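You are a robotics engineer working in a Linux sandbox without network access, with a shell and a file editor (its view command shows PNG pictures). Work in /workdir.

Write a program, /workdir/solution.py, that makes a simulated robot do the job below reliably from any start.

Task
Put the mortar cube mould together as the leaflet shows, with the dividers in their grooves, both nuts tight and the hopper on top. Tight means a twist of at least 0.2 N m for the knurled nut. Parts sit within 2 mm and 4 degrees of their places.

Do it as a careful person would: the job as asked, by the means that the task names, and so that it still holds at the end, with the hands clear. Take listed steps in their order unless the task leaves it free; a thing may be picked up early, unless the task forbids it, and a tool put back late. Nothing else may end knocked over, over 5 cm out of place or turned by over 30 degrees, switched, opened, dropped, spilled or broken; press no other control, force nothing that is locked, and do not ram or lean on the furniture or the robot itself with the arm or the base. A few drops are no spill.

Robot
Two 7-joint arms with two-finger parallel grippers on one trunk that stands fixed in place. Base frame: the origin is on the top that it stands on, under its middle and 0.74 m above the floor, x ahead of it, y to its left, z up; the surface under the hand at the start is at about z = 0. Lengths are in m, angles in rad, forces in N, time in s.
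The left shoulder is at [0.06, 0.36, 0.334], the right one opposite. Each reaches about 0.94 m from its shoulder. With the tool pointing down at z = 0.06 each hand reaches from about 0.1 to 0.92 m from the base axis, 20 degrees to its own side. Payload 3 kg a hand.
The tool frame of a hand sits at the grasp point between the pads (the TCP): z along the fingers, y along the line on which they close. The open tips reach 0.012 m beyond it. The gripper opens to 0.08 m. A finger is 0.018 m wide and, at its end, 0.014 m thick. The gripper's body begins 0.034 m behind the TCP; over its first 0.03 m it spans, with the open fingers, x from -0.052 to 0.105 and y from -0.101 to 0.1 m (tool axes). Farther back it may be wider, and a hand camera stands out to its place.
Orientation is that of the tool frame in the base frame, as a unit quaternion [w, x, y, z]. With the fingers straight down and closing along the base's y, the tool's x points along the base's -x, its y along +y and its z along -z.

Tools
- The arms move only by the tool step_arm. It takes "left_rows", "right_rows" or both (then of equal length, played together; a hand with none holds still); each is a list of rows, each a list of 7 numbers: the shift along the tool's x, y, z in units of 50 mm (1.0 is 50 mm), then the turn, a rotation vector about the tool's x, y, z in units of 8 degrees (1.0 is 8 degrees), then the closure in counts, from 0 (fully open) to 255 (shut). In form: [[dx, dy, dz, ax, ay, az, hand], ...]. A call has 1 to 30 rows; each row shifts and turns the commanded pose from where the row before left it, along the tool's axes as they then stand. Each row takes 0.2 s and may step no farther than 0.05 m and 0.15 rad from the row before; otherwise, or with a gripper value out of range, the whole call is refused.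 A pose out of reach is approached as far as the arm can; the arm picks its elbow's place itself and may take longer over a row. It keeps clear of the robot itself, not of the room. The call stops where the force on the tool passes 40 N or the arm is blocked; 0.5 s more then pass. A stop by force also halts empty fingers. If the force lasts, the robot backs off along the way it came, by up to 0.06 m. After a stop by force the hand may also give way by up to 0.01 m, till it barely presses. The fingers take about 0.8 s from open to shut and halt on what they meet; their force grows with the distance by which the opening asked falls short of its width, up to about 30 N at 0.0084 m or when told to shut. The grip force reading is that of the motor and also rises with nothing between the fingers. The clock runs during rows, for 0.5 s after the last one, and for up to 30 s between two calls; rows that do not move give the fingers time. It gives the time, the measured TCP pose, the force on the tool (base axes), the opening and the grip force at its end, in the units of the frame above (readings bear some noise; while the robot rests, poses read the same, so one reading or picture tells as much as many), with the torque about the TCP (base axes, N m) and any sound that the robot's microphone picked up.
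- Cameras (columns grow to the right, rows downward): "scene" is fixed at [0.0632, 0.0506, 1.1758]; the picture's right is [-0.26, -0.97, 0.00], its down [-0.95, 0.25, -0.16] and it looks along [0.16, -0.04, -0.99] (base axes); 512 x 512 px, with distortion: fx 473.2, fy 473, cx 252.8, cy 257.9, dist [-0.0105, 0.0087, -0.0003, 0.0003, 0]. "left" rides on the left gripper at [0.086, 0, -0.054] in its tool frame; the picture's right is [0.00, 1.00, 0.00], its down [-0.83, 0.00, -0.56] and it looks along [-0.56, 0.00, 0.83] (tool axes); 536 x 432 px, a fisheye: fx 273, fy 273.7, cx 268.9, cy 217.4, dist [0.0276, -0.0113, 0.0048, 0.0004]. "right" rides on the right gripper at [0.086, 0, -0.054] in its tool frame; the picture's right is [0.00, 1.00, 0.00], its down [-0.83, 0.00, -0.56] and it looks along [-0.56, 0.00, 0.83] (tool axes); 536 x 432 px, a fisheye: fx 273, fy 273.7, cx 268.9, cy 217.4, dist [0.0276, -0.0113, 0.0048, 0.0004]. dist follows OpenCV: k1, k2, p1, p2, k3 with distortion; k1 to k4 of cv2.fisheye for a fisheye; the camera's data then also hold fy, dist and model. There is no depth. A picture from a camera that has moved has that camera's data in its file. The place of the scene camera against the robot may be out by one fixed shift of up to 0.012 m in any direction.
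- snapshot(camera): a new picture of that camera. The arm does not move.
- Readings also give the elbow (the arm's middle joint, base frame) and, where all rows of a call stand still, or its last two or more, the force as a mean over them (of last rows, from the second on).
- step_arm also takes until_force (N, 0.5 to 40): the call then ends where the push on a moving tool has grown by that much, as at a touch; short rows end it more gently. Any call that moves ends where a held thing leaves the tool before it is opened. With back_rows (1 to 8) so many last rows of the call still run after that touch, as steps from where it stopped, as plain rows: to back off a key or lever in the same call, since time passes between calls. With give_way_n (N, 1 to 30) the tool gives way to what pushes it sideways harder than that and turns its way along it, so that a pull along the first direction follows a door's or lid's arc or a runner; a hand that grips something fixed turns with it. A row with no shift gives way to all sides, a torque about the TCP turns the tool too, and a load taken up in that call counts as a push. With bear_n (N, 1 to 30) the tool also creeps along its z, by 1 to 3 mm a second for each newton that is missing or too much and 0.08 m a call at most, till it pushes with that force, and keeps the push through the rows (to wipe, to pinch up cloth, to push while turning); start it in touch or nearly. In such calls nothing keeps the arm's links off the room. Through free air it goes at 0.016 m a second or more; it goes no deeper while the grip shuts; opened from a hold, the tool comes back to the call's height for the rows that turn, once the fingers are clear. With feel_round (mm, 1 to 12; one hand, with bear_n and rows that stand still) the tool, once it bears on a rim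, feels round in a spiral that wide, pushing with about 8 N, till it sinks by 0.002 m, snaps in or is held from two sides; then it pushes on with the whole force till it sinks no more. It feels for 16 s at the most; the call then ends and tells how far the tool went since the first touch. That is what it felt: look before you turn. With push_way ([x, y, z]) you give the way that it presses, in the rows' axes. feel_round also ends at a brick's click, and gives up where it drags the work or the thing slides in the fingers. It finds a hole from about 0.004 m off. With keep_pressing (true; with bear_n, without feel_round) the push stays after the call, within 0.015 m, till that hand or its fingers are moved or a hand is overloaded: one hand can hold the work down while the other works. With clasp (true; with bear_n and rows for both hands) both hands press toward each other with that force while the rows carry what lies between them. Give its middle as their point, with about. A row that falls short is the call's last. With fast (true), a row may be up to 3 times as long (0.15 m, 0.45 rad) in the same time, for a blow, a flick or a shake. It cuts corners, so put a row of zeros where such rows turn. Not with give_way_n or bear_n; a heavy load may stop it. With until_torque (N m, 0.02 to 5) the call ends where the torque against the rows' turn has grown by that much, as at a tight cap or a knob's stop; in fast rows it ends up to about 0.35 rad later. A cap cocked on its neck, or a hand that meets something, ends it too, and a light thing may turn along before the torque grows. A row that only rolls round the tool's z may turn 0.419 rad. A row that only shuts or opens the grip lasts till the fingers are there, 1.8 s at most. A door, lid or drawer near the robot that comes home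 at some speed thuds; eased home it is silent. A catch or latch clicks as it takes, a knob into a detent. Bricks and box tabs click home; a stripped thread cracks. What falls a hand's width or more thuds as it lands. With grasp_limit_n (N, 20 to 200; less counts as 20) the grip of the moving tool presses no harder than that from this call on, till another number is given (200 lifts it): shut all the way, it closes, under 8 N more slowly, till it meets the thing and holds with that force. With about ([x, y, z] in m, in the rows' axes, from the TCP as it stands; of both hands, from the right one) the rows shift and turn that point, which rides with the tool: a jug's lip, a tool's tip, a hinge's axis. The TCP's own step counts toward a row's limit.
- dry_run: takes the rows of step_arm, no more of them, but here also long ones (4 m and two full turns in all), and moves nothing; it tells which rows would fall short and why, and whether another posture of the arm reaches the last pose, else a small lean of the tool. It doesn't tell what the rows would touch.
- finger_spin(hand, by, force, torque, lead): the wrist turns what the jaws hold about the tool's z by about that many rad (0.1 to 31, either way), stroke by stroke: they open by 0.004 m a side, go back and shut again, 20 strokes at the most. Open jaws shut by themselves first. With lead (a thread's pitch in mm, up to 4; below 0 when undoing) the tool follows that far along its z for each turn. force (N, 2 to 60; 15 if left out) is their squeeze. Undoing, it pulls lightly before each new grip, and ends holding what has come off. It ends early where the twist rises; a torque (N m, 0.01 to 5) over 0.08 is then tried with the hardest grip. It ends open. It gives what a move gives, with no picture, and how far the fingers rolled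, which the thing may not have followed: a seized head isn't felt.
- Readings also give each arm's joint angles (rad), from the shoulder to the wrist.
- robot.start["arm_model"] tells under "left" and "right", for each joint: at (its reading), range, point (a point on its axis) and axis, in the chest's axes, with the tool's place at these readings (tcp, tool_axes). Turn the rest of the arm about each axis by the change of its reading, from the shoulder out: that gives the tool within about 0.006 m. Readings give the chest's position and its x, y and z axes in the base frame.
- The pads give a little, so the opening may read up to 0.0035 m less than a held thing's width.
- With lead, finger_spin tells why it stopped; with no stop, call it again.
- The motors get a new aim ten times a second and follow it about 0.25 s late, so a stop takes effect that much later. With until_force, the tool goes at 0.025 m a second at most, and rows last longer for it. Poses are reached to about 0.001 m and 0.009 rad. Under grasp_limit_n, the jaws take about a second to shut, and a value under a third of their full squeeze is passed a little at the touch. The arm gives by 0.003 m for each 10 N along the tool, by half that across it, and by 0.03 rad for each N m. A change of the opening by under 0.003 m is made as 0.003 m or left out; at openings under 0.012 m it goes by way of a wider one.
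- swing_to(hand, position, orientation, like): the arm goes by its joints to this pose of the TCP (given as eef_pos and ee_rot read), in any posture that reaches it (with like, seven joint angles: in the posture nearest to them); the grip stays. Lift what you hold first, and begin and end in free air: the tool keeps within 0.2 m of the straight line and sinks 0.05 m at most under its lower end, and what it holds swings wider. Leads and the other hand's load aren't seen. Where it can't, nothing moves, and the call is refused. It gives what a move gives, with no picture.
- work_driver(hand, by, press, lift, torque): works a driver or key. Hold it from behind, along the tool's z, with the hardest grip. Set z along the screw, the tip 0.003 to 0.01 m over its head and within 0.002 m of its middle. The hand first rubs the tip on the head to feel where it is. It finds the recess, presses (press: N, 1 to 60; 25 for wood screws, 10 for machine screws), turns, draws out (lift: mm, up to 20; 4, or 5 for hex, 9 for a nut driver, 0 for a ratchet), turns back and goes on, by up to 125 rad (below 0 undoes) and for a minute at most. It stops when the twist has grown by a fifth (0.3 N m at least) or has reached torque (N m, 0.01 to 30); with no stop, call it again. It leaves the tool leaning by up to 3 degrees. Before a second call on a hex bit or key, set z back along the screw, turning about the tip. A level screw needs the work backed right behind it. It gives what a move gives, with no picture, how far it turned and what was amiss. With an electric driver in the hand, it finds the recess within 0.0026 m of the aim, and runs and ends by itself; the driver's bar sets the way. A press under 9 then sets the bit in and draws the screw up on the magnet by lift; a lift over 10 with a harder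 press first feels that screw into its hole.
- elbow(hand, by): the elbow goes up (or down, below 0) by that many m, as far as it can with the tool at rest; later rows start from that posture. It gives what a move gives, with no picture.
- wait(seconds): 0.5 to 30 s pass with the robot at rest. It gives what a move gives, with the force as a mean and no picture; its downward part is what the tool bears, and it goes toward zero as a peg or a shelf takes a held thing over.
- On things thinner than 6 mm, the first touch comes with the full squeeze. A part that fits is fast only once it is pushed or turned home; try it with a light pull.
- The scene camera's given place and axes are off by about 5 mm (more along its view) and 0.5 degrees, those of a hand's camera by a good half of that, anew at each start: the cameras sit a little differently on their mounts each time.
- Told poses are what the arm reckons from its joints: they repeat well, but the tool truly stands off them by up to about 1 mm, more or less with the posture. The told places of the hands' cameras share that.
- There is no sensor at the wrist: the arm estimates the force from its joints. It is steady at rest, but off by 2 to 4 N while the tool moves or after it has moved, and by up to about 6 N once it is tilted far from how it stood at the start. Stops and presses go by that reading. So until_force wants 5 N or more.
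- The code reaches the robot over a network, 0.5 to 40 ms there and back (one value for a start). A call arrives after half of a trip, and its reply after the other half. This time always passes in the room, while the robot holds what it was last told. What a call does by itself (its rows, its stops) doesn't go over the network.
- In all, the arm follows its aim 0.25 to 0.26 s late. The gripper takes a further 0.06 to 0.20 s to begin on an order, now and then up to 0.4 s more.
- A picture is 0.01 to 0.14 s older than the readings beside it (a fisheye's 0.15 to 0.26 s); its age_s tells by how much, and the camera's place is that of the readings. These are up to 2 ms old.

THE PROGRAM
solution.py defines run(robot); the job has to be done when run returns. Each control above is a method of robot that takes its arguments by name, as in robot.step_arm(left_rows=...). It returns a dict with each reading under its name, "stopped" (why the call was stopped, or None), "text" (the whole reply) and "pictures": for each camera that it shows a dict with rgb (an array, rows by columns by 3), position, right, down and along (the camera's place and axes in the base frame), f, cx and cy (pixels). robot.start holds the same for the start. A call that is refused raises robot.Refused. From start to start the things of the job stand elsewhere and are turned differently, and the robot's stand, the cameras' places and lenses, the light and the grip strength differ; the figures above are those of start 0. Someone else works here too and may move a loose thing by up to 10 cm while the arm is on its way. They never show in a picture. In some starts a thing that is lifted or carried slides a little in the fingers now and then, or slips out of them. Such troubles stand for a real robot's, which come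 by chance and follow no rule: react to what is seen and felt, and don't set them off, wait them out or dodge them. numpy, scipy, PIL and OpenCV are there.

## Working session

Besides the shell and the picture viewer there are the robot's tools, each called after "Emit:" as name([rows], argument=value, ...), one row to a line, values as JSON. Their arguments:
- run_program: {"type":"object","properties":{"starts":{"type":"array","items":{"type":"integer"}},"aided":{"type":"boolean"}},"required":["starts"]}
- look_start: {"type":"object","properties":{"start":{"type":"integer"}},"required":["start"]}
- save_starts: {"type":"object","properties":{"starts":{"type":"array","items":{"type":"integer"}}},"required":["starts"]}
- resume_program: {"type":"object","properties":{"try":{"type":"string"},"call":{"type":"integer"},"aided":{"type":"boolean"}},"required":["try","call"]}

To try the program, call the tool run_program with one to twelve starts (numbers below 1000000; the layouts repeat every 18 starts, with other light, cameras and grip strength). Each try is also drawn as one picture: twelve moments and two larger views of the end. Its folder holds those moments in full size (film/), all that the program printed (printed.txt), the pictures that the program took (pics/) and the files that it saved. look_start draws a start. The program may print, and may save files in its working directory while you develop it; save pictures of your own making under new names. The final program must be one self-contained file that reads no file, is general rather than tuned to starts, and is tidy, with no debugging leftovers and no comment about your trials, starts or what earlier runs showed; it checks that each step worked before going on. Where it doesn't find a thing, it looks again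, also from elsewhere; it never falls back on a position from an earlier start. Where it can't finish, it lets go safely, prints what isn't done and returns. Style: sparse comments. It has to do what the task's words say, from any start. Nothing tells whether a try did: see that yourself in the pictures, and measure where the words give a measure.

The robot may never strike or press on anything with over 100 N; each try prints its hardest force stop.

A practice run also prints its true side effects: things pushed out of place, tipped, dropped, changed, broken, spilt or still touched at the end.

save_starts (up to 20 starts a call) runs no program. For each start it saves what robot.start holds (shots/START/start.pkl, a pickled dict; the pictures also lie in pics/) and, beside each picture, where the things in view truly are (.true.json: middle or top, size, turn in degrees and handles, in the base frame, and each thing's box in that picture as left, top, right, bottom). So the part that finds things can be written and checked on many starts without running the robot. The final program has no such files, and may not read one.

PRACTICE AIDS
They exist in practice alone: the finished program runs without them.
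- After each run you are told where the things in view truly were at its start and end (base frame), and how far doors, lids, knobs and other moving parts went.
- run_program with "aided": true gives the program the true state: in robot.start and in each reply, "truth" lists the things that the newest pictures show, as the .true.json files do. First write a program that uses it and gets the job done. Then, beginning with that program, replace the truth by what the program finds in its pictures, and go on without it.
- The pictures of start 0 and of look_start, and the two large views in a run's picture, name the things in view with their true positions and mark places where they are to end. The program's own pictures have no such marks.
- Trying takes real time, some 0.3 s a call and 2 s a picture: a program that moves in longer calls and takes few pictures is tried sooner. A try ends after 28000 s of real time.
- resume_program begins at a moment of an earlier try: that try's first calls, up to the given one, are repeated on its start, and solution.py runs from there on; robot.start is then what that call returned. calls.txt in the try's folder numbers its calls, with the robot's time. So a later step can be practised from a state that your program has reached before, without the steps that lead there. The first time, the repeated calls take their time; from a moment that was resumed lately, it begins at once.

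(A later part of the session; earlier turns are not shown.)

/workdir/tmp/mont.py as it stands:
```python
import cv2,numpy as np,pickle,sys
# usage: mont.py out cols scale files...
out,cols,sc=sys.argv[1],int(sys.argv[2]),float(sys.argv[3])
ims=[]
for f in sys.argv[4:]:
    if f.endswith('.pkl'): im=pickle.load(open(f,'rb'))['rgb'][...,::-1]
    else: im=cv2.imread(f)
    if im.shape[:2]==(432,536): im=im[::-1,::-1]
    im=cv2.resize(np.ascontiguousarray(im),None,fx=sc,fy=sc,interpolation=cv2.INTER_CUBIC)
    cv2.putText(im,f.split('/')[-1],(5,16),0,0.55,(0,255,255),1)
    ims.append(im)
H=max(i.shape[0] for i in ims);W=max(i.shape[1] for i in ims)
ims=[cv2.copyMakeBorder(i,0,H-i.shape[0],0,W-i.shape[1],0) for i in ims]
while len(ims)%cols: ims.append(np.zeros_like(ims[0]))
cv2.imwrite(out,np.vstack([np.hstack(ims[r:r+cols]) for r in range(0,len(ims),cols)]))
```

```bash
cd /workdir && cat src/e_robot.py exp/rec.py exp/e4.py exp/dev.py exp/t_e4.py
```

```text
# ---------------------------------------------------------------- moving an arm

PARK = np.array([-0.6, -0.6, 0, 1.9, 0, 1.84, -0.6])
SELF_MARGIN = 0.012
OPEN = 0.08


class Trouble(Exception):
    """A step did not work out."""


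class Room:
    """What one arm has to keep clear of."""

    def __init__(self, arm, things, floor=0.0, other_q=None):
        self.arm, self.floor = arm, floor
        other = arm.other
        self.other = other.chain.balls(other.q if other_q is None else other_q)
        self.tall, self.all = Obstacles(), Obstacles()
        for group in (self.tall, self.all):
            group.add(MAST, np.eye(4), 0.008)
            for thing in things:
                if thing.kind == "leaflet":
                    w, length = SHEET[0] / 2 + 2, SHEET[1] + 4
                    sheet = boxes_of(((0, length), (-w, w), (-60, 3)))
                    group.add(sheet, thing.pose @ pitched(-SHEET_LEAN), 0.008)
                    group.add(boxes_of(((120, 260), (-w, w), (0, 170))), thing.pose, 0.008)
        for one in (arm, other):
            self.all.add(PEDESTAL, flat(*one.chain.shoulder[:2]), 0.005)
        for thing in things:
            if thing.kind != "leaflet" and not thing.hand:
                self.all.add(thing.shape.bounds(), thing.pose, 0.0015)

    def hand_gap(self, tools, opening):
        boxes = np.concatenate([finger_boxes(opening), HAND])
        low = (tools[:, None, 2, 3] + np.minimum(tools[:, None, 2, :3] * boxes[:, 0], tools[:, None, 2, :3] * boxes[:, 1]).sum(2))
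        return np.minimum(self.all.to_boxes(boxes, tools), low.min(1) - self.floor + 0.03 * (low.min(1) > self.floor))

    def load_gap(self, tools, load):
        kind, grip = load
        return self.all.to_boxes(SHAPES[kind].bounds(), tools @ grip)

    def arm_gap(self, q, load=None):
        chain = self.arm.chain
        balls, tools = chain.balls(q), chain.tools(q)
        trunk = np.concatenate([balls[:, LINK <= 3], np.repeat(self.other, len(balls), 0)], 1)
        gaps = [self.tall.to_balls(balls[:, LINK >= 3]),
                (balls[:, LINK >= 3, 2] - balls[:, LINK >= 3, 3]).min(1) - 0.08 * (self.floor == 0) - self.floor + 0.07,
                ball_gaps(balls[:, LINK >= 2], self.other) - 2 * SELF_MARGIN,
                ball_gaps(balls[:, np.flatnonzero(LINK == 5)[-2]:-7], balls[:, LINK <= 2]) - SELF_MARGIN,
                boxes_to_balls(HAND, tools, trunk) - SELF_MARGIN]
        if load:
            gaps.append(boxes_to_balls(SHAPES[load[0]].bounds(), tools @ load[1], trunk))
        return np.min(gaps, 0)

    def passable(self, q0, q1, opening, load, margin=0.012):
        n = int(np.abs(q1 - q0).max() / 0.05) + 3
        s = np.linspace(0, 1, n)
        q = q0 + s[:, None] * (q1 - q0)
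        tools = self.arm.chain.tools(q)
        gap = np.minimum(self.arm_gap(q, load), self.hand_gap(tools, opening))
        if load:
            gap = np.minimum(gap, self.load_gap(tools, load))
        way = np.r_[0, np.cumsum(np.linalg.norm(np.diff(tools[:, :3, 3], axis=0), axis=1) + 0.005)]
        need = np.minimum(margin, np.minimum(min(gap[0], 0) + 0.1 * way, min(gap[-1], 0) + 0.1 * way[::-1]) - 0.003)
        lowest = min(tools[0, 2, 3], tools[-1, 2, 3])
        return bool((gap >= need).all() and tools[:, 2, 3].min() > min(lowest - 0.015, 0.16)
                    and tools[:, 2, 2].max() < -0.45)

    def route(self, q0, q1, opening, load):
        """Postures to swing through, or None."""
        chain = self.arm.chain
        if self.passable(q0, q1, opening, load):
            return [q1]
        for height in (0.22, 0.30, 0.40):
            ends = []
            for q in (q0, q1):
                T = chain.tools(q)[0]
                for z in np.arange(T[2, 3], height, 0.03):
                    higher, ok = chain.follow(q, frame((*T[:2, 3], z + 0.03), T[:3, :3]))
                    q = higher[0] if ok[0] and self.arm_gap(higher, load)[0] > 0 else q
                ends.append(q)
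            a, b = ends
            middles = [[]]
            for q1_mid in ((a[0] + a[2] + b[0] + b[2]) / 2, a[0] + a[2], b[0] + b[2], 0.5):
                for reach in ((0, 0, 2.1, 0, 1.04), (0.2, 0, 2.2, (a[4] + b[4]) / 2, 0.3)):
                    middles.append([np.array([np.clip(q1_mid, -1.2, 1.2), *reach, (a[6] + b[6]) / 2])])
            for middle in middles:
                way = [q0, a, *middle, b, q1]
                if all(self.passable(u, v, opening, load) for u, v in zip(way, way[1:])):
                    return [v for u, v in zip(way, way[1:]) if np.abs(u - v).max() > 1e-6]
        return None

    def strain(self, q, load=None):
        """How awkward postures are; infinite where they are not allowed."""
        slack, gap = self.arm.chain.slack(q), self.arm_gap(q, load)
        cost = (8 * (np.maximum(0.3 - slack, 0) ** 2).sum(1) + 0.12 * q[:, 2] ** 2 + 0.25 * q[:, 4] ** 2
                + 3 * np.maximum(1.0 - q[:, 3], 0) ** 2 + 40 * np.maximum(0.03 - gap, 0))
        return np.where((slack.min(1) > 0.03) & (gap > 0), cost, np.inf)

    def posture(self, path, load=None, near=None):
        """The best posture at the last of the tool poses from which straight moves pass all: (cost, posture)."""
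        chain = self.arm.chain
        q = chain.postures(path[0])
        if not len(q):
            return np.inf, None
        cost = self.strain(q, load)
        order = np.argsort(cost)[:np.isfinite(cost).sum()]
        order = np.r_[order[:12:2], order[12::max(1, len(order) // 14)]]
        q, cost = q[order], cost[order]
        for A, B in zip(path, path[1:]):
            d, a = apart(A, B)
            n = int(max(d / 0.035, a / 0.15)) + 1
            for k in range(n):
                if len(q):
                    q, ok = chain.follow(q, between(A, B, (k + 1) / n))
                    cost = np.where(ok, np.maximum(cost, self.strain(q, load)), np.inf)
                    q, cost = q[np.isfinite(cost)], cost[np.isfinite(cost)]
        if not len(q):
            return np.inf, None
        total = cost + (0 if near is None else 0.1 * np.abs(q - near).max(1))
        return cost[np.argmin(total)], q[np.argmin(total)]


class Arm:
    """One arm with its gripper and camera."""

    def __init__(self, robot, readings, hand):
        self.robot, self.readings, self.hand = robot, readings, hand
        self.chain = Chain(robot.start["arm_model"][hand], np.array(robot.start["chest position"]))
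        self.other = None
        self.trim = np.eye(4)
        self.aim = self.pose
        self.closure = self.counts(self.opening)
        self.held = None

    @property
    def pose(self):
        w, x, y, z = self.readings[self.hand + "_ee_rot"]
        return frame(self.readings[self.hand + "_eef_pos"], Rotation.from_quat([x, y, z, w]).as_matrix())

    @property
    def q(self):
        return np.array(self.readings[self.hand + "_joint angles"])

    @property
    def opening(self):
        return self.readings[self.hand + "_gripper_width"]

    @property
    def force(self):
        return np.array(self.readings[self.hand + "_wrist_force"])

    @property
    def load(self):
        return self.held and (self.held.kind, self.held.pose)

    @staticmethod
    def counts(opening):
        return int(np.clip(round(255 * (1 - opening / OPEN)), 0, 255))

    def call(self, name, **arguments):
        try:
            reply = getattr(self.robot, name)(**arguments)
        except self.robot.Refused as refusal:
            raise Trouble(f"the {self.hand} arm refused: {refusal}") from None
        if "t" in reply:
            self.readings.update(reply)
        return reply

    def rows(self, targets, step, turn=0.14):
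        rows, now = [], self.aim
        for target in targets:
            d, a = apart(now, target)
            n, start = int(max(d / step, a / turn)) + 1, now
            for k in range(n):
                after = between(start, target, (k + 1) / n)
                shift = inv(now) @ after
                rows.append([*map(float, shift[:3, 3] / 0.05), *map(float, rotvec(shift) / (8 * DEG)), self.closure])
                now = after
        return rows

    def move(self, *targets, step=0.03, **options):
        """Goes straight through the tool poses; returns why it stopped, or None."""
        rows = self.rows(targets, step)
        for k in range(0, len(rows), 30):
            stopped = self.call("step_arm", **{self.hand + "_rows": rows[k:k + 30]}, **options)["stopped"]
            if stopped:
                self.aim = self.pose
                return stopped
        d, a = apart(self.pose, targets[-1])
        self.aim = targets[-1] if d < 0.005 and a < 0.04 else self.pose
        return None

    def can_move(self, *targets):
        reply = self.call("dry_run", **{self.hand + "_rows": self.rows(targets, 0.03)[:30]})
        return "short" not in reply["text"]

    def grip(self, opening):
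        if self.counts(opening) != self.closure:
            self.closure = self.counts(opening)
            self.call("step_arm", **{self.hand + "_rows": [[0, 0, 0, 0, 0, 0, self.closure]]})

    def swing(self, q):
        """Goes by the joints, in pieces that keep the tool close to the path that was checked."""
        start = self.q
        n = int(np.abs((q - start)[:6]).max() / 1.3) + 1
        for k in range(n):
            like = start + (q - start) * (k + 1) / n
            T = self.chain.tools(like)[0]
            x, y, z, w = Rotation.from_matrix(T[:3, :3]).as_quat()
            reply = self.call("swing_to", hand=self.hand, position=T[:3, 3].tolist(),
                              orientation=[float(v) for v in (w, x, y, z)], like=like.tolist())
            self.aim = self.pose if reply["stopped"] else T
            if reply["stopped"]:
                raise Trouble(f"the {self.hand} arm was stopped: {reply['stopped']}")

    def travel(self, q, room):
        if np.abs(q - self.q).max() < 0.02:
            return
        way = room.route(self.q, q, self.opening, self.load)
        if way is None:
            raise Trouble(f"no free way for the {self.hand} arm")
        for posture in way:
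            self.swing(posture)

    def look(self):
        picture = self.call("snapshot", camera=self.hand)["pictures"][self.hand]
        balls = np.r_[self.chain.balls(self.q)[0, LINK <= 4], self.other.chain.balls(self.other.q)[0]]
        balls[:, 3] += 0.006
        return View(picture, self.trim, self.pose, self.opening, balls)


# dev recorder: saves every snapshot with readings, logs every call
import pickle as _pk, time as _tm
np.set_printoptions(suppress=True, linewidth=200, precision=2)
_call = Arm.call
_count = [0]
def _logged(self, name, **kw):
    try:
        r = _call(self, name, **kw)
    except Trouble as e:
        open('log.txt', 'a').write(f'REFUSED {name} {e}\n'); raise
    if name == 'snapshot':
        c = kw['camera']; p = dict(r['pictures'][c]); p['cam'] = c; p['truth'] = r.get('truth')
        p['read'] = {k: v for k, v in self.readings.items() if k not in ('pictures', 'truth', 'text', 'arm_model', 'scene', 'left', 'right')}
        _pk.dump(p, open(f's{_count[0]:03d}.pkl', 'wb')); line = f'snap s{_count[0]:03d} {c}'; _count[0] += 1
    elif 't' in r:
        h = self.hand
        opts = {k: v for k, v in kw.items() if not k.endswith('_rows') and k not in ('position', 'orientation', 'like', 'hand')}
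        line = f"{r['t']:6.1f} {name} {h} n={len(kw.get(h + '_rows', []))} {opts} p={np.round(np.array(r[h + '_eef_pos']) * 1e3, 1)} F={r[h + '_wrist_force']} w={r[h + '_gripper_width']} J={np.round(r[h + '_joint angles'], 2)}"
        if 'like' in kw: line += f" dq={np.abs(np.array(kw['like']) - r[h + '_joint angles']).max():.2f}"
        extra = [l for l in r['text'].split('\n') if not l.startswith(('t:', 'left_', 'right_', 'chest', 'left joints', 'right joints'))]
        if extra: line += ' | ' + ' / '.join(extra)
    else:
        line = f"{name} {r['text']}"
    open('log.txt', 'a').write(line + '\n')
    return r
Arm.call = _logged
def run(robot):
    rd=dict(robot.start); arms=[Arm(robot,rd,h) for h in HANDS]; arms[0].other,arms[1].other=arms[1],arms[0]
    for a in arms:
        a.move(raised(a.aim,max(0,.36-a.aim[2,3])))
    for a in arms:
        a.travel(PARK,Room(a,[],0.27))
    for a in arms:
        s=np.sign(a.chain.shoulder[1])
        for x,y,yaw,p in [(.33,.62,0,34),(.55,.45,0,20),(.55,.13,0,20),(.28,.13,0,34)]:
            room=Room(a,[],.27); c,q=room.posture([flat(x,s*y,.34,s*yaw*DEG)@DOWN@pitched(p*DEG)],near=a.q)
            a.travel(q,room); a.look()
        room=Room(a,[],.12)
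        T=flat(.30,s*.0,.20,-s*.0)@DOWN@pitched(0)
        c,q=room.posture([T]); 
        for q7 in (1.6,-.3,-2.2):
            q=q.copy(); q[6]=q7; a.travel(q,room); a.look()
        a.travel(PARK,room)
import pickle,glob,sys,os,time
def _src(*fs):
    for f in fs: exec(compile(open('/workdir/'+f).read(),f,'exec'),globals())
_src(*[f[len('/workdir/'):] for f in sorted(glob.glob('/workdir/src/*.py'))])
np.set_printoptions(suppress=True,linewidth=200,precision=2)
def tool_of(rd,h):
    q=rd[h+'_ee_rot']; return frame(rd[h+'_eef_pos'],Rotation.from_quat([*q[1:],q[0]]).as_matrix())
class Fake:
    class Refused(Exception): pass
    def __init__(s,n=0): s.start=pickle.load(open(f'/workdir/shots/{n%18}/start.pkl','rb'))
def fake_arms(n=0,robot=None):
    robot=robot or Fake(n); rd=dict(robot.start); arms={h:Arm(robot,rd,h) for h in HANDS}
    arms['left'].other,arms['right'].other=arms['right'],arms['left']; return arms
def load(f,arms):
    p=pickle.load(open(f,'rb')); h=p['cam']; a=arms[h]; a.readings.update(p['read'])
    a.robot.snapshot=lambda camera:{'pictures':{h:p}}
    v=a.look(); v.name=os.path.basename(f); v.hand=h; v.truth=p.get('truth'); v.read=p['read']; return v
def overlay(v,things,sc=2,crop=None,others=None):
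    im=v.rgb.astype(np.uint8)[...,::-1].copy(); im[v.free==0]//=2
    im=cv2.resize(im,None,fx=sc,fy=sc,interpolation=cv2.INTER_CUBIC)
    for t in things:
        e=Edges(v,t,others or things,2.5)
        if not len(e): continue
        at,hh=e.peaks(); ok=((np.abs(at)<1)&(hh>1.3*EDGE_FLOOR)).any(1)
        for uv,o in zip(e.uv,ok):
            cv2.circle(im,tuple(np.rint(((uv+.5)*sc-.5)*4).astype(int)),2 if sc<2 else 3,(0,255,0) if o else (255,0,255),-1,cv2.LINE_AA,2)
    if crop: im=im[int(crop[1]*sc):int(crop[3]*sc),int(crop[0]*sc):int(crop[2]*sc)]
    return im[::-1,::-1] if v.fisheye else im
def sheet(ims,cols,out='/workdir/tmp/m.png'):
    H=max(i.shape[0] for i in ims);W=max(i.shape[1] for i in ims)
    ims=[cv2.copyMakeBorder(np.ascontiguousarray(i),0,H-i.shape[0],0,W-i.shape[1],0) for i in ims]
    while len(ims)%cols: ims.append(np.zeros_like(ims[0]))
    cv2.imwrite(out,np.vstack([np.hstack(ims[r:r+cols]) for r in range(0,len(ims),cols)]))
exec(open('/workdir/exp/dev.py').read())
def sw(self,q): self.readings[self.hand+'_joint angles']=list(q); print('  swing',self.hand,q,self.chain.tools(q)[0][:3,3])
Arm.swing=sw
def mv(self,T,**k):
    q=self.q; A=self.chain.tools(q)[0]
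    for s in np.linspace(0,1,6)[1:]: q=self.chain.follow(q,between(A,T,s))[0][0]
    self.readings[self.hand+'_joint angles']=list(q)
Arm.move=mv; Arm.look=lambda s:None
exec(open('exp/e4.py').read())
t=time.time(); run(Fake(4)); print(time.time()-t)
import io,contextlib
for n in range(18):
    with contextlib.redirect_stdout(io.StringIO()) as o: run(Fake(n))
    print(o.getvalue().count('swing'),end=' ')
```

Emit:
run_program(starts=[0,1,2,3,4,5])

```text
start 0: the program ran to its end; ended at 48 s after 36 calls; force stops 0; side effects: none; picture: runs/005_start0/film.png
truly, at the start (base frame, m): mould base middle [0.359, 0.008, 0.038], turned -97.0 degrees; mould middle wall middle [0.254, 0.052, 0.02], turned -98.0 degrees; mould side wall middle [0.205, 0.033, 0.02], turned -106.0 degrees; mould side wall middle [0.127, -0.229, 0.02], turned -12.0 degrees; mould divider middle [0.486, 0.323, 0.026], turned -97.0 degrees; mould divider middle [0.481, 0.285, 0.026], turned -97.0 degrees; mould divider middle [0.476, 0.247, 0.026], turned -97.0 degrees; mould divider middle [0.471, 0.21, 0.026], turned -97.0 degrees; clamp bar middle [0.471, -0.074, 0.009], turned 165.0 degrees; mould divider middle [0.303, -0.192, 0.026], turned -97.0 degrees; mould divider middle [0.299, -0.23, 0.026], turned -97.0 degrees; mould divider middle [0.294, -0.268, 0.026], turned -97.0 degrees; mould divider middle [0.289, -0.305, 0.026], turned -97.0 degrees; clamp bar middle [0.252, 0.358, 0.009], turned 22.0 degrees; filling hopper middle [0.457, -0.311, 0.02], turned -118.0 degrees; knurled nut middle [0.568, 0.338, 0.009], turned -61.0 degrees
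truly, at the end (base frame, m): mould base middle [0.359, 0.008, 0.038], turned -97.0 degrees; mould middle wall middle [0.254, 0.052, 0.02], turned -98.0 degrees; mould side wall middle [0.205, 0.033, 0.02], turned -106.0 degrees; mould side wall middle [0.127, -0.229, 0.02], turned -12.0 degrees; mould divider middle [0.486, 0.323, 0.026], turned -97.0 degrees; mould divider middle [0.481, 0.285, 0.026], turned -97.0 degrees; mould divider middle [0.476, 0.247, 0.026], turned -97.0 degrees; mould divider middle [0.471, 0.21, 0.026], turned -97.0 degrees; clamp bar middle [0.471, -0.074, 0.009], turned 165.0 degrees; mould divider middle [0.303, -0.192, 0.026], turned -97.0 degrees; mould divider middle [0.299, -0.23, 0.026], turned -97.0 degrees; mould divider middle [0.294, -0.268, 0.026], turned -97.0 degrees; mould divider middle [0.289, -0.305, 0.026], turned -97.0 degrees; clamp bar middle [0.252, 0.358, 0.009], turned 22.0 degrees; filling hopper middle [0.457, -0.311, 0.02], turned -118.0 degrees; knurled nut middle [0.568, 0.338, 0.009], turned -61.0 degrees

start 1: the program ran to its end; ended at 47 s after 36 calls; force stops 0; side effects: none; picture: runs/005_start1/film.png
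truly, at the start (base frame, m): mould base middle [0.348, 0.003, 0.038], turned 95.0 degrees; mould middle wall middle [0.139, -0.023, 0.02], turned -94.0 degrees; mould side wall middle [0.253, 0.341, 0.02], turned -97.0 degrees; mould side wall middle [0.144, -0.184, 0.02], turned 6.0 degrees; mould divider middle [0.315, 0.297, 0.026], turned -93.0 degrees; mould divider middle [0.313, 0.259, 0.026], turned -93.0 degrees; mould divider middle [0.31, 0.221, 0.026], turned -93.0 degrees; mould divider middle [0.308, 0.183, 0.026], turned -93.0 degrees; clamp bar middle [0.421, 0.412, 0.009], turned -170.0 degrees; mould divider middle [0.304, -0.227, 0.026], turned -92.0 degrees; mould divider middle [0.303, -0.265, 0.026], turned -92.0 degrees; mould divider middle [0.302, -0.303, 0.026], turned -92.0 degrees; mould divider middle [0.301, -0.341, 0.026], turned -92.0 degrees; clamp bar middle [0.181, 0.232, 0.009], turned -170.0 degrees; filling hopper middle [0.471, -0.388, 0.02], turned -149.0 degrees; knurled nut middle [0.474, -0.035, 0.009], turned -171.0 degrees
truly, at the end (base frame, m): mould base middle [0.348, 0.003, 0.038], turned 95.0 degrees; mould middle wall middle [0.139, -0.023, 0.02], turned -94.0 degrees; mould side wall middle [0.253, 0.341, 0.02], turned -97.0 degrees; mould side wall middle [0.144, -0.184, 0.02], turned 6.0 degrees; mould divider middle [0.315, 0.297, 0.026], turned -93.0 degrees; mould divider middle [0.313, 0.259, 0.026], turned -93.0 degrees; mould divider middle [0.31, 0.221, 0.026], turned -93.0 degrees; mould divider middle [0.308, 0.183, 0.026], turned -93.0 degrees; clamp bar middle [0.421, 0.412, 0.009], turned -170.0 degrees; mould divider middle [0.304, -0.227, 0.026], turned -92.0 degrees; mould divider middle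 [0.303, -0.265, 0.026], turned -92.0 degrees; mould divider middle [0.302, -0.303, 0.026], turned -92.0 degrees; mould divider middle [0.301, -0.341, 0.026], turned -92.0 degrees; clamp bar middle [0.181, 0.232, 0.009], turned -170.0 degrees; filling hopper middle [0.471, -0.388, 0.02], turned -149.0 degrees; knurled nut middle [0.474, -0.035, 0.009], turned -171.0 degrees

start 2: the program ran to its end; ended at 47 s after 36 calls; force stops 0; side effects: none; picture: runs/005_start2/film.png
truly, at the start (base frame, m): mould base middle [0.383, 0.069, 0.038], turned 73.0 degrees; mould middle wall middle [0.031, 0.155, 0.02], turned -34.0 degrees; mould side wall middle [0.179, 0.225, 0.02], turned -83.0 degrees; mould side wall middle [0.141, -0.19, 0.02], turned -85.0 degrees; mould divider middle [0.243, 0.363, 0.026], turned -91.0 degrees; mould divider middle [0.243, 0.325, 0.026], turned -91.0 degrees; mould divider middle [0.242, 0.287, 0.026], turned -91.0 degrees; mould divider middle [0.242, 0.249, 0.026], turned -91.0 degrees; clamp bar middle [0.534, 0.375, 0.009], turned 8.0 degrees; mould divider middle [0.36, -0.147, 0.026], turned -85.0 degrees; mould divider middle [0.364, -0.185, 0.026], turned -85.0 degrees; mould divider middle [0.367, -0.222, 0.026], turned -85.0 degrees; mould divider middle [0.37, -0.26, 0.026], turned -85.0 degrees; clamp bar middle [0.423, 0.329, 0.009], turned -81.0 degrees; filling hopper middle [0.483, -0.19, 0.02], turned -80.0 degrees; knurled nut middle [0.441, 0.405, 0.009], turned -43.0 degrees
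truly, at the end (base frame, m): mould base middle [0.383, 0.069, 0.038], turned 73.0 degrees; mould middle wall middle [0.031, 0.155, 0.02], turned -34.0 degrees; mould side wall middle [0.179, 0.225, 0.02], turned -83.0 degrees; mould side wall middle [0.141, -0.19, 0.02], turned -85.0 degrees; mould divider middle [0.243, 0.363, 0.026], turned -91.0 degrees; mould divider middle [0.243, 0.325, 0.026], turned -91.0 degrees; mould divider middle [0.242, 0.287, 0.026], turned -91.0 degrees; mould divider middle [0.242, 0.249, 0.026], turned -91.0 degrees; clamp bar middle [0.534, 0.375, 0.009], turned 8.0 degrees; mould divider middle [0.36, -0.147, 0.026], turned -85.0 degrees; mould divider middle [0.364, -0.185, 0.026], turned -85.0 degrees; mould divider middle [0.367, -0.222, 0.026], turned -85.0 degrees; mould divider middle [0.37, -0.26, 0.026], turned -85.0 degrees; clamp bar middle [0.423, 0.329, 0.009], turned -81.0 degrees; filling hopper middle [0.483, -0.19, 0.02], turned -80.0 degrees; knurled nut middle [0.441, 0.405, 0.009], turned -43.0 degrees

start 3: the program ran to its end; ended at 49 s after 36 calls; force stops 0; side effects: none; picture: runs/005_start3/film.png
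truly, at the start (base frame, m): mould base middle [0.455, 0.046, 0.038], turned 93.0 degrees; mould middle wall middle [0.209, 0.142, 0.02], turned 168.0 degrees; mould side wall middle [0.285, 0.359, 0.02], turned -91.0 degrees; mould side wall middle [0.164, -0.064, 0.02], turned 64.0 degrees; mould divider middle [0.353, 0.374, 0.026], turned -95.0 degrees; mould divider middle [0.349, 0.336, 0.026], turned -95.0 degrees; mould divider middle [0.346, 0.298, 0.026], turned -95.0 degrees; mould divider middle [0.343, 0.261, 0.026], turned -95.0 degrees; clamp bar middle [0.482, 0.277, 0.009], turned -35.0 degrees; mould divider middle [0.313, -0.185, 0.026], turned -97.0 degrees; mould divider middle [0.309, -0.223, 0.026], turned -97.0 degrees; mould divider middle [0.304, -0.261, 0.026], turned -97.0 degrees; mould divider middle [0.3, -0.298, 0.026], turned -97.0 degrees; clamp bar middle [0.179, 0.279, 0.009], turned -21.0 degrees; filling hopper middle [0.482, -0.314, 0.02], turned -82.0 degrees; knurled nut middle [0.613, 0.275, 0.009], turned 37.0 degrees
truly, at the end (base frame, m): mould base middle [0.455, 0.046, 0.038], turned 93.0 degrees; mould middle wall middle [0.209, 0.142, 0.02], turned 168.0 degrees; mould side wall middle [0.285, 0.359, 0.02], turned -91.0 degrees; mould side wall middle [0.164, -0.064, 0.02], turned 64.0 degrees; mould divider middle [0.353, 0.374, 0.026], turned -95.0 degrees; mould divider middle [0.349, 0.336, 0.026], turned -95.0 degrees; mould divider middle [0.346, 0.298, 0.026], turned -95.0 degrees; mould divider middle [0.343, 0.261, 0.026], turned -95.0 degrees; clamp bar middle [0.482, 0.277, 0.009], turned -35.0 degrees; mould divider middle [0.313, -0.185, 0.026], turned -97.0 degrees; mould divider middle [0.309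, -0.223, 0.026], turned -97.0 degrees; mould divider middle [0.304, -0.261, 0.026], turned -97.0 degrees; mould divider middle [0.3, -0.298, 0.026], turned -97.0 degrees; clamp bar middle [0.179, 0.279, 0.009], turned -21.0 degrees; filling hopper middle [0.482, -0.314, 0.02], turned -82.0 degrees; knurled nut middle [0.613, 0.275, 0.009], turned 37.0 degrees

start 4: the program ran to its end; ended at 49 s after 36 calls; force stops 0; side effects: none; picture: runs/005_start4/film.png
truly, at the start (base frame, m): mould base middle [0.302, 0.294, 0.038], turned 150.0 degrees; mould middle wall middle [0.057, 0.136, 0.02], turned 103.0 degrees; mould side wall middle [0.044, 0.618, 0.02], turned 121.0 degrees; mould side wall middle [0.199, -0.141, 0.02], turned -152.0 degrees; mould divider middle [0.19, 0.567, 0.026], turned -84.0 degrees; mould divider middle [0.194, 0.529, 0.026], turned -84.0 degrees; mould divider middle [0.198, 0.492, 0.026], turned -84.0 degrees; mould divider middle [0.202, 0.454, 0.026], turned -84.0 degrees; clamp bar middle [0.268, 0.642, 0.009], turned 12.0 degrees; mould divider middle [0.291, 0.076, 0.026], turned -80.0 degrees; mould divider middle [0.297, 0.039, 0.026], turned -80.0 degrees; mould divider middle [0.304, 0.001, 0.026], turned -80.0 degrees; mould divider middle [0.311, -0.036, 0.026], turned -80.0 degrees; clamp bar middle [0.319, 0.507, 0.009], turned -104.0 degrees; filling hopper middle [0.537, 0.007, 0.02], turned 86.0 degrees; knurled nut middle [0.181, 0.703, 0.009], turned -95.0 degrees
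truly, at the end (base frame, m): mould base middle [0.302, 0.294, 0.038], turned 150.0 degrees; mould middle wall middle [0.057, 0.136, 0.02], turned 103.0 degrees; mould side wall middle [0.044, 0.618, 0.02], turned 121.0 degrees; mould side wall middle [0.199, -0.141, 0.02], turned -152.0 degrees; mould divider middle [0.19, 0.567, 0.026], turned -84.0 degrees; mould divider middle [0.194, 0.529, 0.026], turned -84.0 degrees; mould divider middle [0.198, 0.492, 0.026], turned -84.0 degrees; mould divider middle [0.202, 0.454, 0.026], turned -84.0 degrees; clamp bar middle [0.268, 0.642, 0.009], turned 12.0 degrees; mould divider middle [0.291, 0.076, 0.026], turned -80.0 degrees; mould divider middle [0.297, 0.039, 0.026], turned -80.0 degrees; mould divider middle [0.304, 0.001, 0.026], turned -80.0 degrees; mould divider middle [0.311, -0.036, 0.026], turned -80.0 degrees; clamp bar middle [0.319, 0.507, 0.009], turned -104.0 degrees; filling hopper middle [0.537, 0.007, 0.02], turned 86.0 degrees; knurled nut middle [0.181, 0.703, 0.009], turned -95.0 degrees

start 5: the program ran to its end; ended at 49 s after 36 calls; force stops 0; side effects: none; picture: runs/005_start5/film.png
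truly, at the start (base frame, m): mould base middle [0.356, 0.031, 0.038], turned 101.0 degrees; mould middle wall middle [0.239, 0.007, 0.02], turned -76.0 degrees; mould side wall middle [0.138, 0.113, 0.02], turned -95.0 degrees; mould side wall middle [0.128, -0.173, 0.02], turned 105.0 degrees; mould divider middle [0.233, 0.336, 0.026], turned -76.0 degrees; mould divider middle [0.242, 0.299, 0.026], turned -76.0 degrees; mould divider middle [0.252, 0.262, 0.026], turned -76.0 degrees; mould divider middle [0.261, 0.226, 0.026], turned -76.0 degrees; clamp bar middle [0.404, 0.266, 0.009], turned -65.0 degrees; mould divider middle [0.303, -0.161, 0.026], turned -44.0 degrees; mould divider middle [0.33, -0.188, 0.026], turned -44.0 degrees; mould divider middle [0.357, -0.214, 0.026], turned -44.0 degrees; mould divider middle [0.384, -0.241, 0.026], turned -44.0 degrees; clamp bar middle [0.537, 0.384, 0.009], turned 23.0 degrees; filling hopper middle [0.526, -0.235, 0.02], turned 10.0 degrees; knurled nut middle [0.455, 0.202, 0.009], turned 76.0 degrees
truly, at the end (base frame, m): mould base middle [0.356, 0.031, 0.038], turned 101.0 degrees; mould middle wall middle [0.239, 0.007, 0.02], turned -76.0 degrees; mould side wall middle [0.138, 0.113, 0.02], turned -95.0 degrees; mould side wall middle [0.128, -0.173, 0.02], turned 105.0 degrees; mould divider middle [0.233, 0.336, 0.026], turned -76.0 degrees; mould divider middle [0.242, 0.299, 0.026], turned -76.0 degrees; mould divider middle [0.252, 0.262, 0.026], turned -76.0 degrees; mould divider middle [0.261, 0.226, 0.026], turned -76.0 degrees; clamp bar middle [0.404, 0.266, 0.009], turned -65.0 degrees; mould divider middle [0.303, -0.161, 0.026], turned -44.0 degrees; mould divider middle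 [0.33, -0.188, 0.026], turned -44.0 degrees; mould divider middle [0.357, -0.214, 0.026], turned -44.0 degrees; mould divider middle [0.384, -0.241, 0.026], turned -44.0 degrees; clamp bar middle [0.537, 0.384, 0.009], turned 23.0 degrees; filling hopper middle [0.526, -0.235, 0.02], turned 10.0 degrees; knurled nut middle [0.455, 0.202, 0.009], turned 76.0 degrees
```

```bash
cd /workdir && cut -c1-220 runs/005_start4/log.txt; python tmp/mont.py tmp/m.png 4 0.8 $(ls runs/005_start4/pics/*left.png runs/005_start4/pics/*right.png | head -16) ; ls runs/005_start4 runs/005_start4/pics
```

```text
   1.5 step_arm left n=2 {} p=[ 68.8 779.6 360.5] F=[1.3, 0.7, 0.7] w=0.0802 J=[-1.41 -0.42 -0.13  2.42 -0.06  1.13 -1.5 ]
   2.2 step_arm right n=1 {} p=[592.6   5.3 359.9] F=[0.6, 0.9, -0.3] w=0.0802 J=[ 0.51  0.29  0.11  1.62 -0.03  1.24  0.62]
   4.3 swing_to left n=0 {} p=[329.3 543.8 616.7] F=[-0.1, 1.2, 0.2] w=0.0802 J=[-0.57 -0.6  -0.02  1.9  -0.01  1.84 -0.59] dq=0.03
   6.8 swing_to right n=0 {} p=[ 328.3 -543.8  617. ] F=[0.0, 0.0, 1.5] w=0.0802 J=[-0.57 -0.6  -0.02  1.9  -0.01  1.84 -0.59] dq=0.03
   8.2 swing_to left n=0 {} p=[330.1 620.  340. ] F=[2.2, 1.4, 2.5] w=0.0802 J=[-0.59 -0.22 -0.    2.28 -0.32  1.6  -0.51] dq=0.07
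snap s000 left
  10.4 swing_to left n=0 {} p=[548.7 450.8 340.1] F=[0.8, 0.4, 1.9] w=0.0802 J=[-0.36  0.06  0.2   1.93 -0.07  1.5  -0.14] dq=0.01
snap s001 left
  11.9 swing_to left n=0 {} p=[548.9 129.7 340.3] F=[1.5, 0.7, 1.3] w=0.0802 J=[0.09 0.18 0.33 1.79 0.07 1.5  0.4 ] dq=0.01
snap s002 left
  14.6 swing_to left n=0 {} p=[280.5 130.1 339.9] F=[0.3, 0.5, 2.8] w=0.0802 J=[ 0.76 -0.41 -0.15  2.45  0.28  1.58  0.57] dq=0.03
snap s003 left
  16.8 swing_to left n=0 {} p=[300.4  -0.8 199.4] F=[-0.1, 0.5, 1.1] w=0.0802 J=[ 0.85 -0.12  0.13  2.6   0.02  0.67  1.6 ] dq=0.06
snap s004 left
  20.2 swing_to left n=0 {} p=[299.9  -0.4 199.9] F=[-0.8, 0.0, 0.5] w=0.0802 J=[ 0.95 -0.12  0.03  2.6   0.01  0.67 -0.3 ] dq=0.04
snap s005 left
  23.5 swing_to left n=0 {} p=[300.2  -0.2 200.2] F=[-0.6, -0.9, -0.1] w=0.0802 J=[ 0.95 -0.13  0.04  2.6   0.01  0.67 -2.2 ] dq=0.03
snap s006 left
  25.5 swing_to left n=0 {} p=[495.7 275.1 410.2] F=[0.1, -0.3, 0.7] w=0.0802 J=[ 0.19 -0.36  0.    2.25  0.    1.25 -1.4 ] dq=0.01
  27.5 swing_to left n=0 {} p=[329.4 544.2 616.5] F=[0.9, -0.6, 0.8] w=0.0802 J=[-0.57 -0.6  -0.02  1.9  -0.01  1.84 -0.58] dq=0.03
  28.9 swing_to right n=0 {} p=[ 329.8 -620.   340. ] F=[0.0, 1.6, 0.0] w=0.0802 J=[-0.59 -0.22 -0.    2.28 -0.32  1.59 -0.52] dq=0.08
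snap s007 right
  30.2 swing_to right n=0 {} p=[ 550.7 -448.5  340.3] F=[-1.1, 0.1, 0.2] w=0.0802 J=[-0.35  0.06  0.2   1.92 -0.07  1.51 -0.13] dq=0.01
snap s008 right
  32.5 swing_to right n=0 {} p=[ 549.7 -131.3  339.6] F=[-1.1, 1.3, 0.1] w=0.0802 J=[0.07 0.18 0.34 1.79 0.08 1.5  0.4 ] dq=0.00
snap s009 right
  34.5 swing_to right n=0 {} p=[ 279.7 -131.   340.3] F=[0.8, 1.6, 0.8] w=0.0802 J=[ 0.76 -0.41 -0.15  2.46  0.28  1.58  0.57] dq=0.03
snap s010 right
  37.4 swing_to right n=0 {} p=[300.   -0.7 199.5] F=[-0.5, 1.2, 0.3] w=0.0802 J=[ 0.85 -0.13  0.14  2.6   0.03  0.66  1.59] dq=0.07
snap s011 right
  40.8 swing_to right n=0 {} p=[299.9  -0.4 199.7] F=[-0.3, 0.7, 0.7] w=0.0802 J=[ 0.95 -0.12  0.03  2.6   0.01  0.67 -0.3 ] dq=0.04
snap s012 right
  44.1 swing_to right n=0 {} p=[299.9  -0.4 199.7] F=[-0.3, 0.5, 0.2] w=0.0802 J=[ 0.95 -0.13  0.03  2.6   0.01  0.66 -2.21] dq=0.04
snap s013 right
  46.9 swing_to right n=0 {} p=[ 495.4 -274.2  410.2] F=[-1.7, 0.7, 0.7] w=0.0802 J=[ 0.19 -0.36  0.    2.25  0.    1.26 -1.4 ] dq=0.02
  48.9 swing_to right n=0 {} p=[ 328.9 -543.4  616.5] F=[-0.5, 0.7, 0.3] w=0.0802 J=[-0.57 -0.6  -0.02  1.9  -0.    1.84 -0.59] dq=0.03
runs/005_start4:
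calls.txt
film
film.png
log.txt
pics
printed.txt
s000.pkl
s001.pkl
s002.pkl
s003.pkl
s004.pkl
s005.pkl
s006.pkl
s007.pkl
s008.pkl
s009.pkl
s010.pkl
s011.pkl
s012.pkl
s013.pkl
solution.py

runs/005_start4/pics:
000_left.json
000_left.png
000_right.json
000_right.png
000_scene.json
000_scene.png
007_left.json
007_left.png
009_left.json
009_left.png
012_left.json
012_left.png
014_left.json
014_left.png
016_left.json
016_left.png
019_left.json
019_left.png
021_left.json
021_left.png
026_right.json
026_right.png
028_right.json
028_right.png
031_right.json
031_right.png
033_right.json
033_right.png
035_right.json
035_right.png
038_right.json
038_right.png
040_right.json
040_right.png
```

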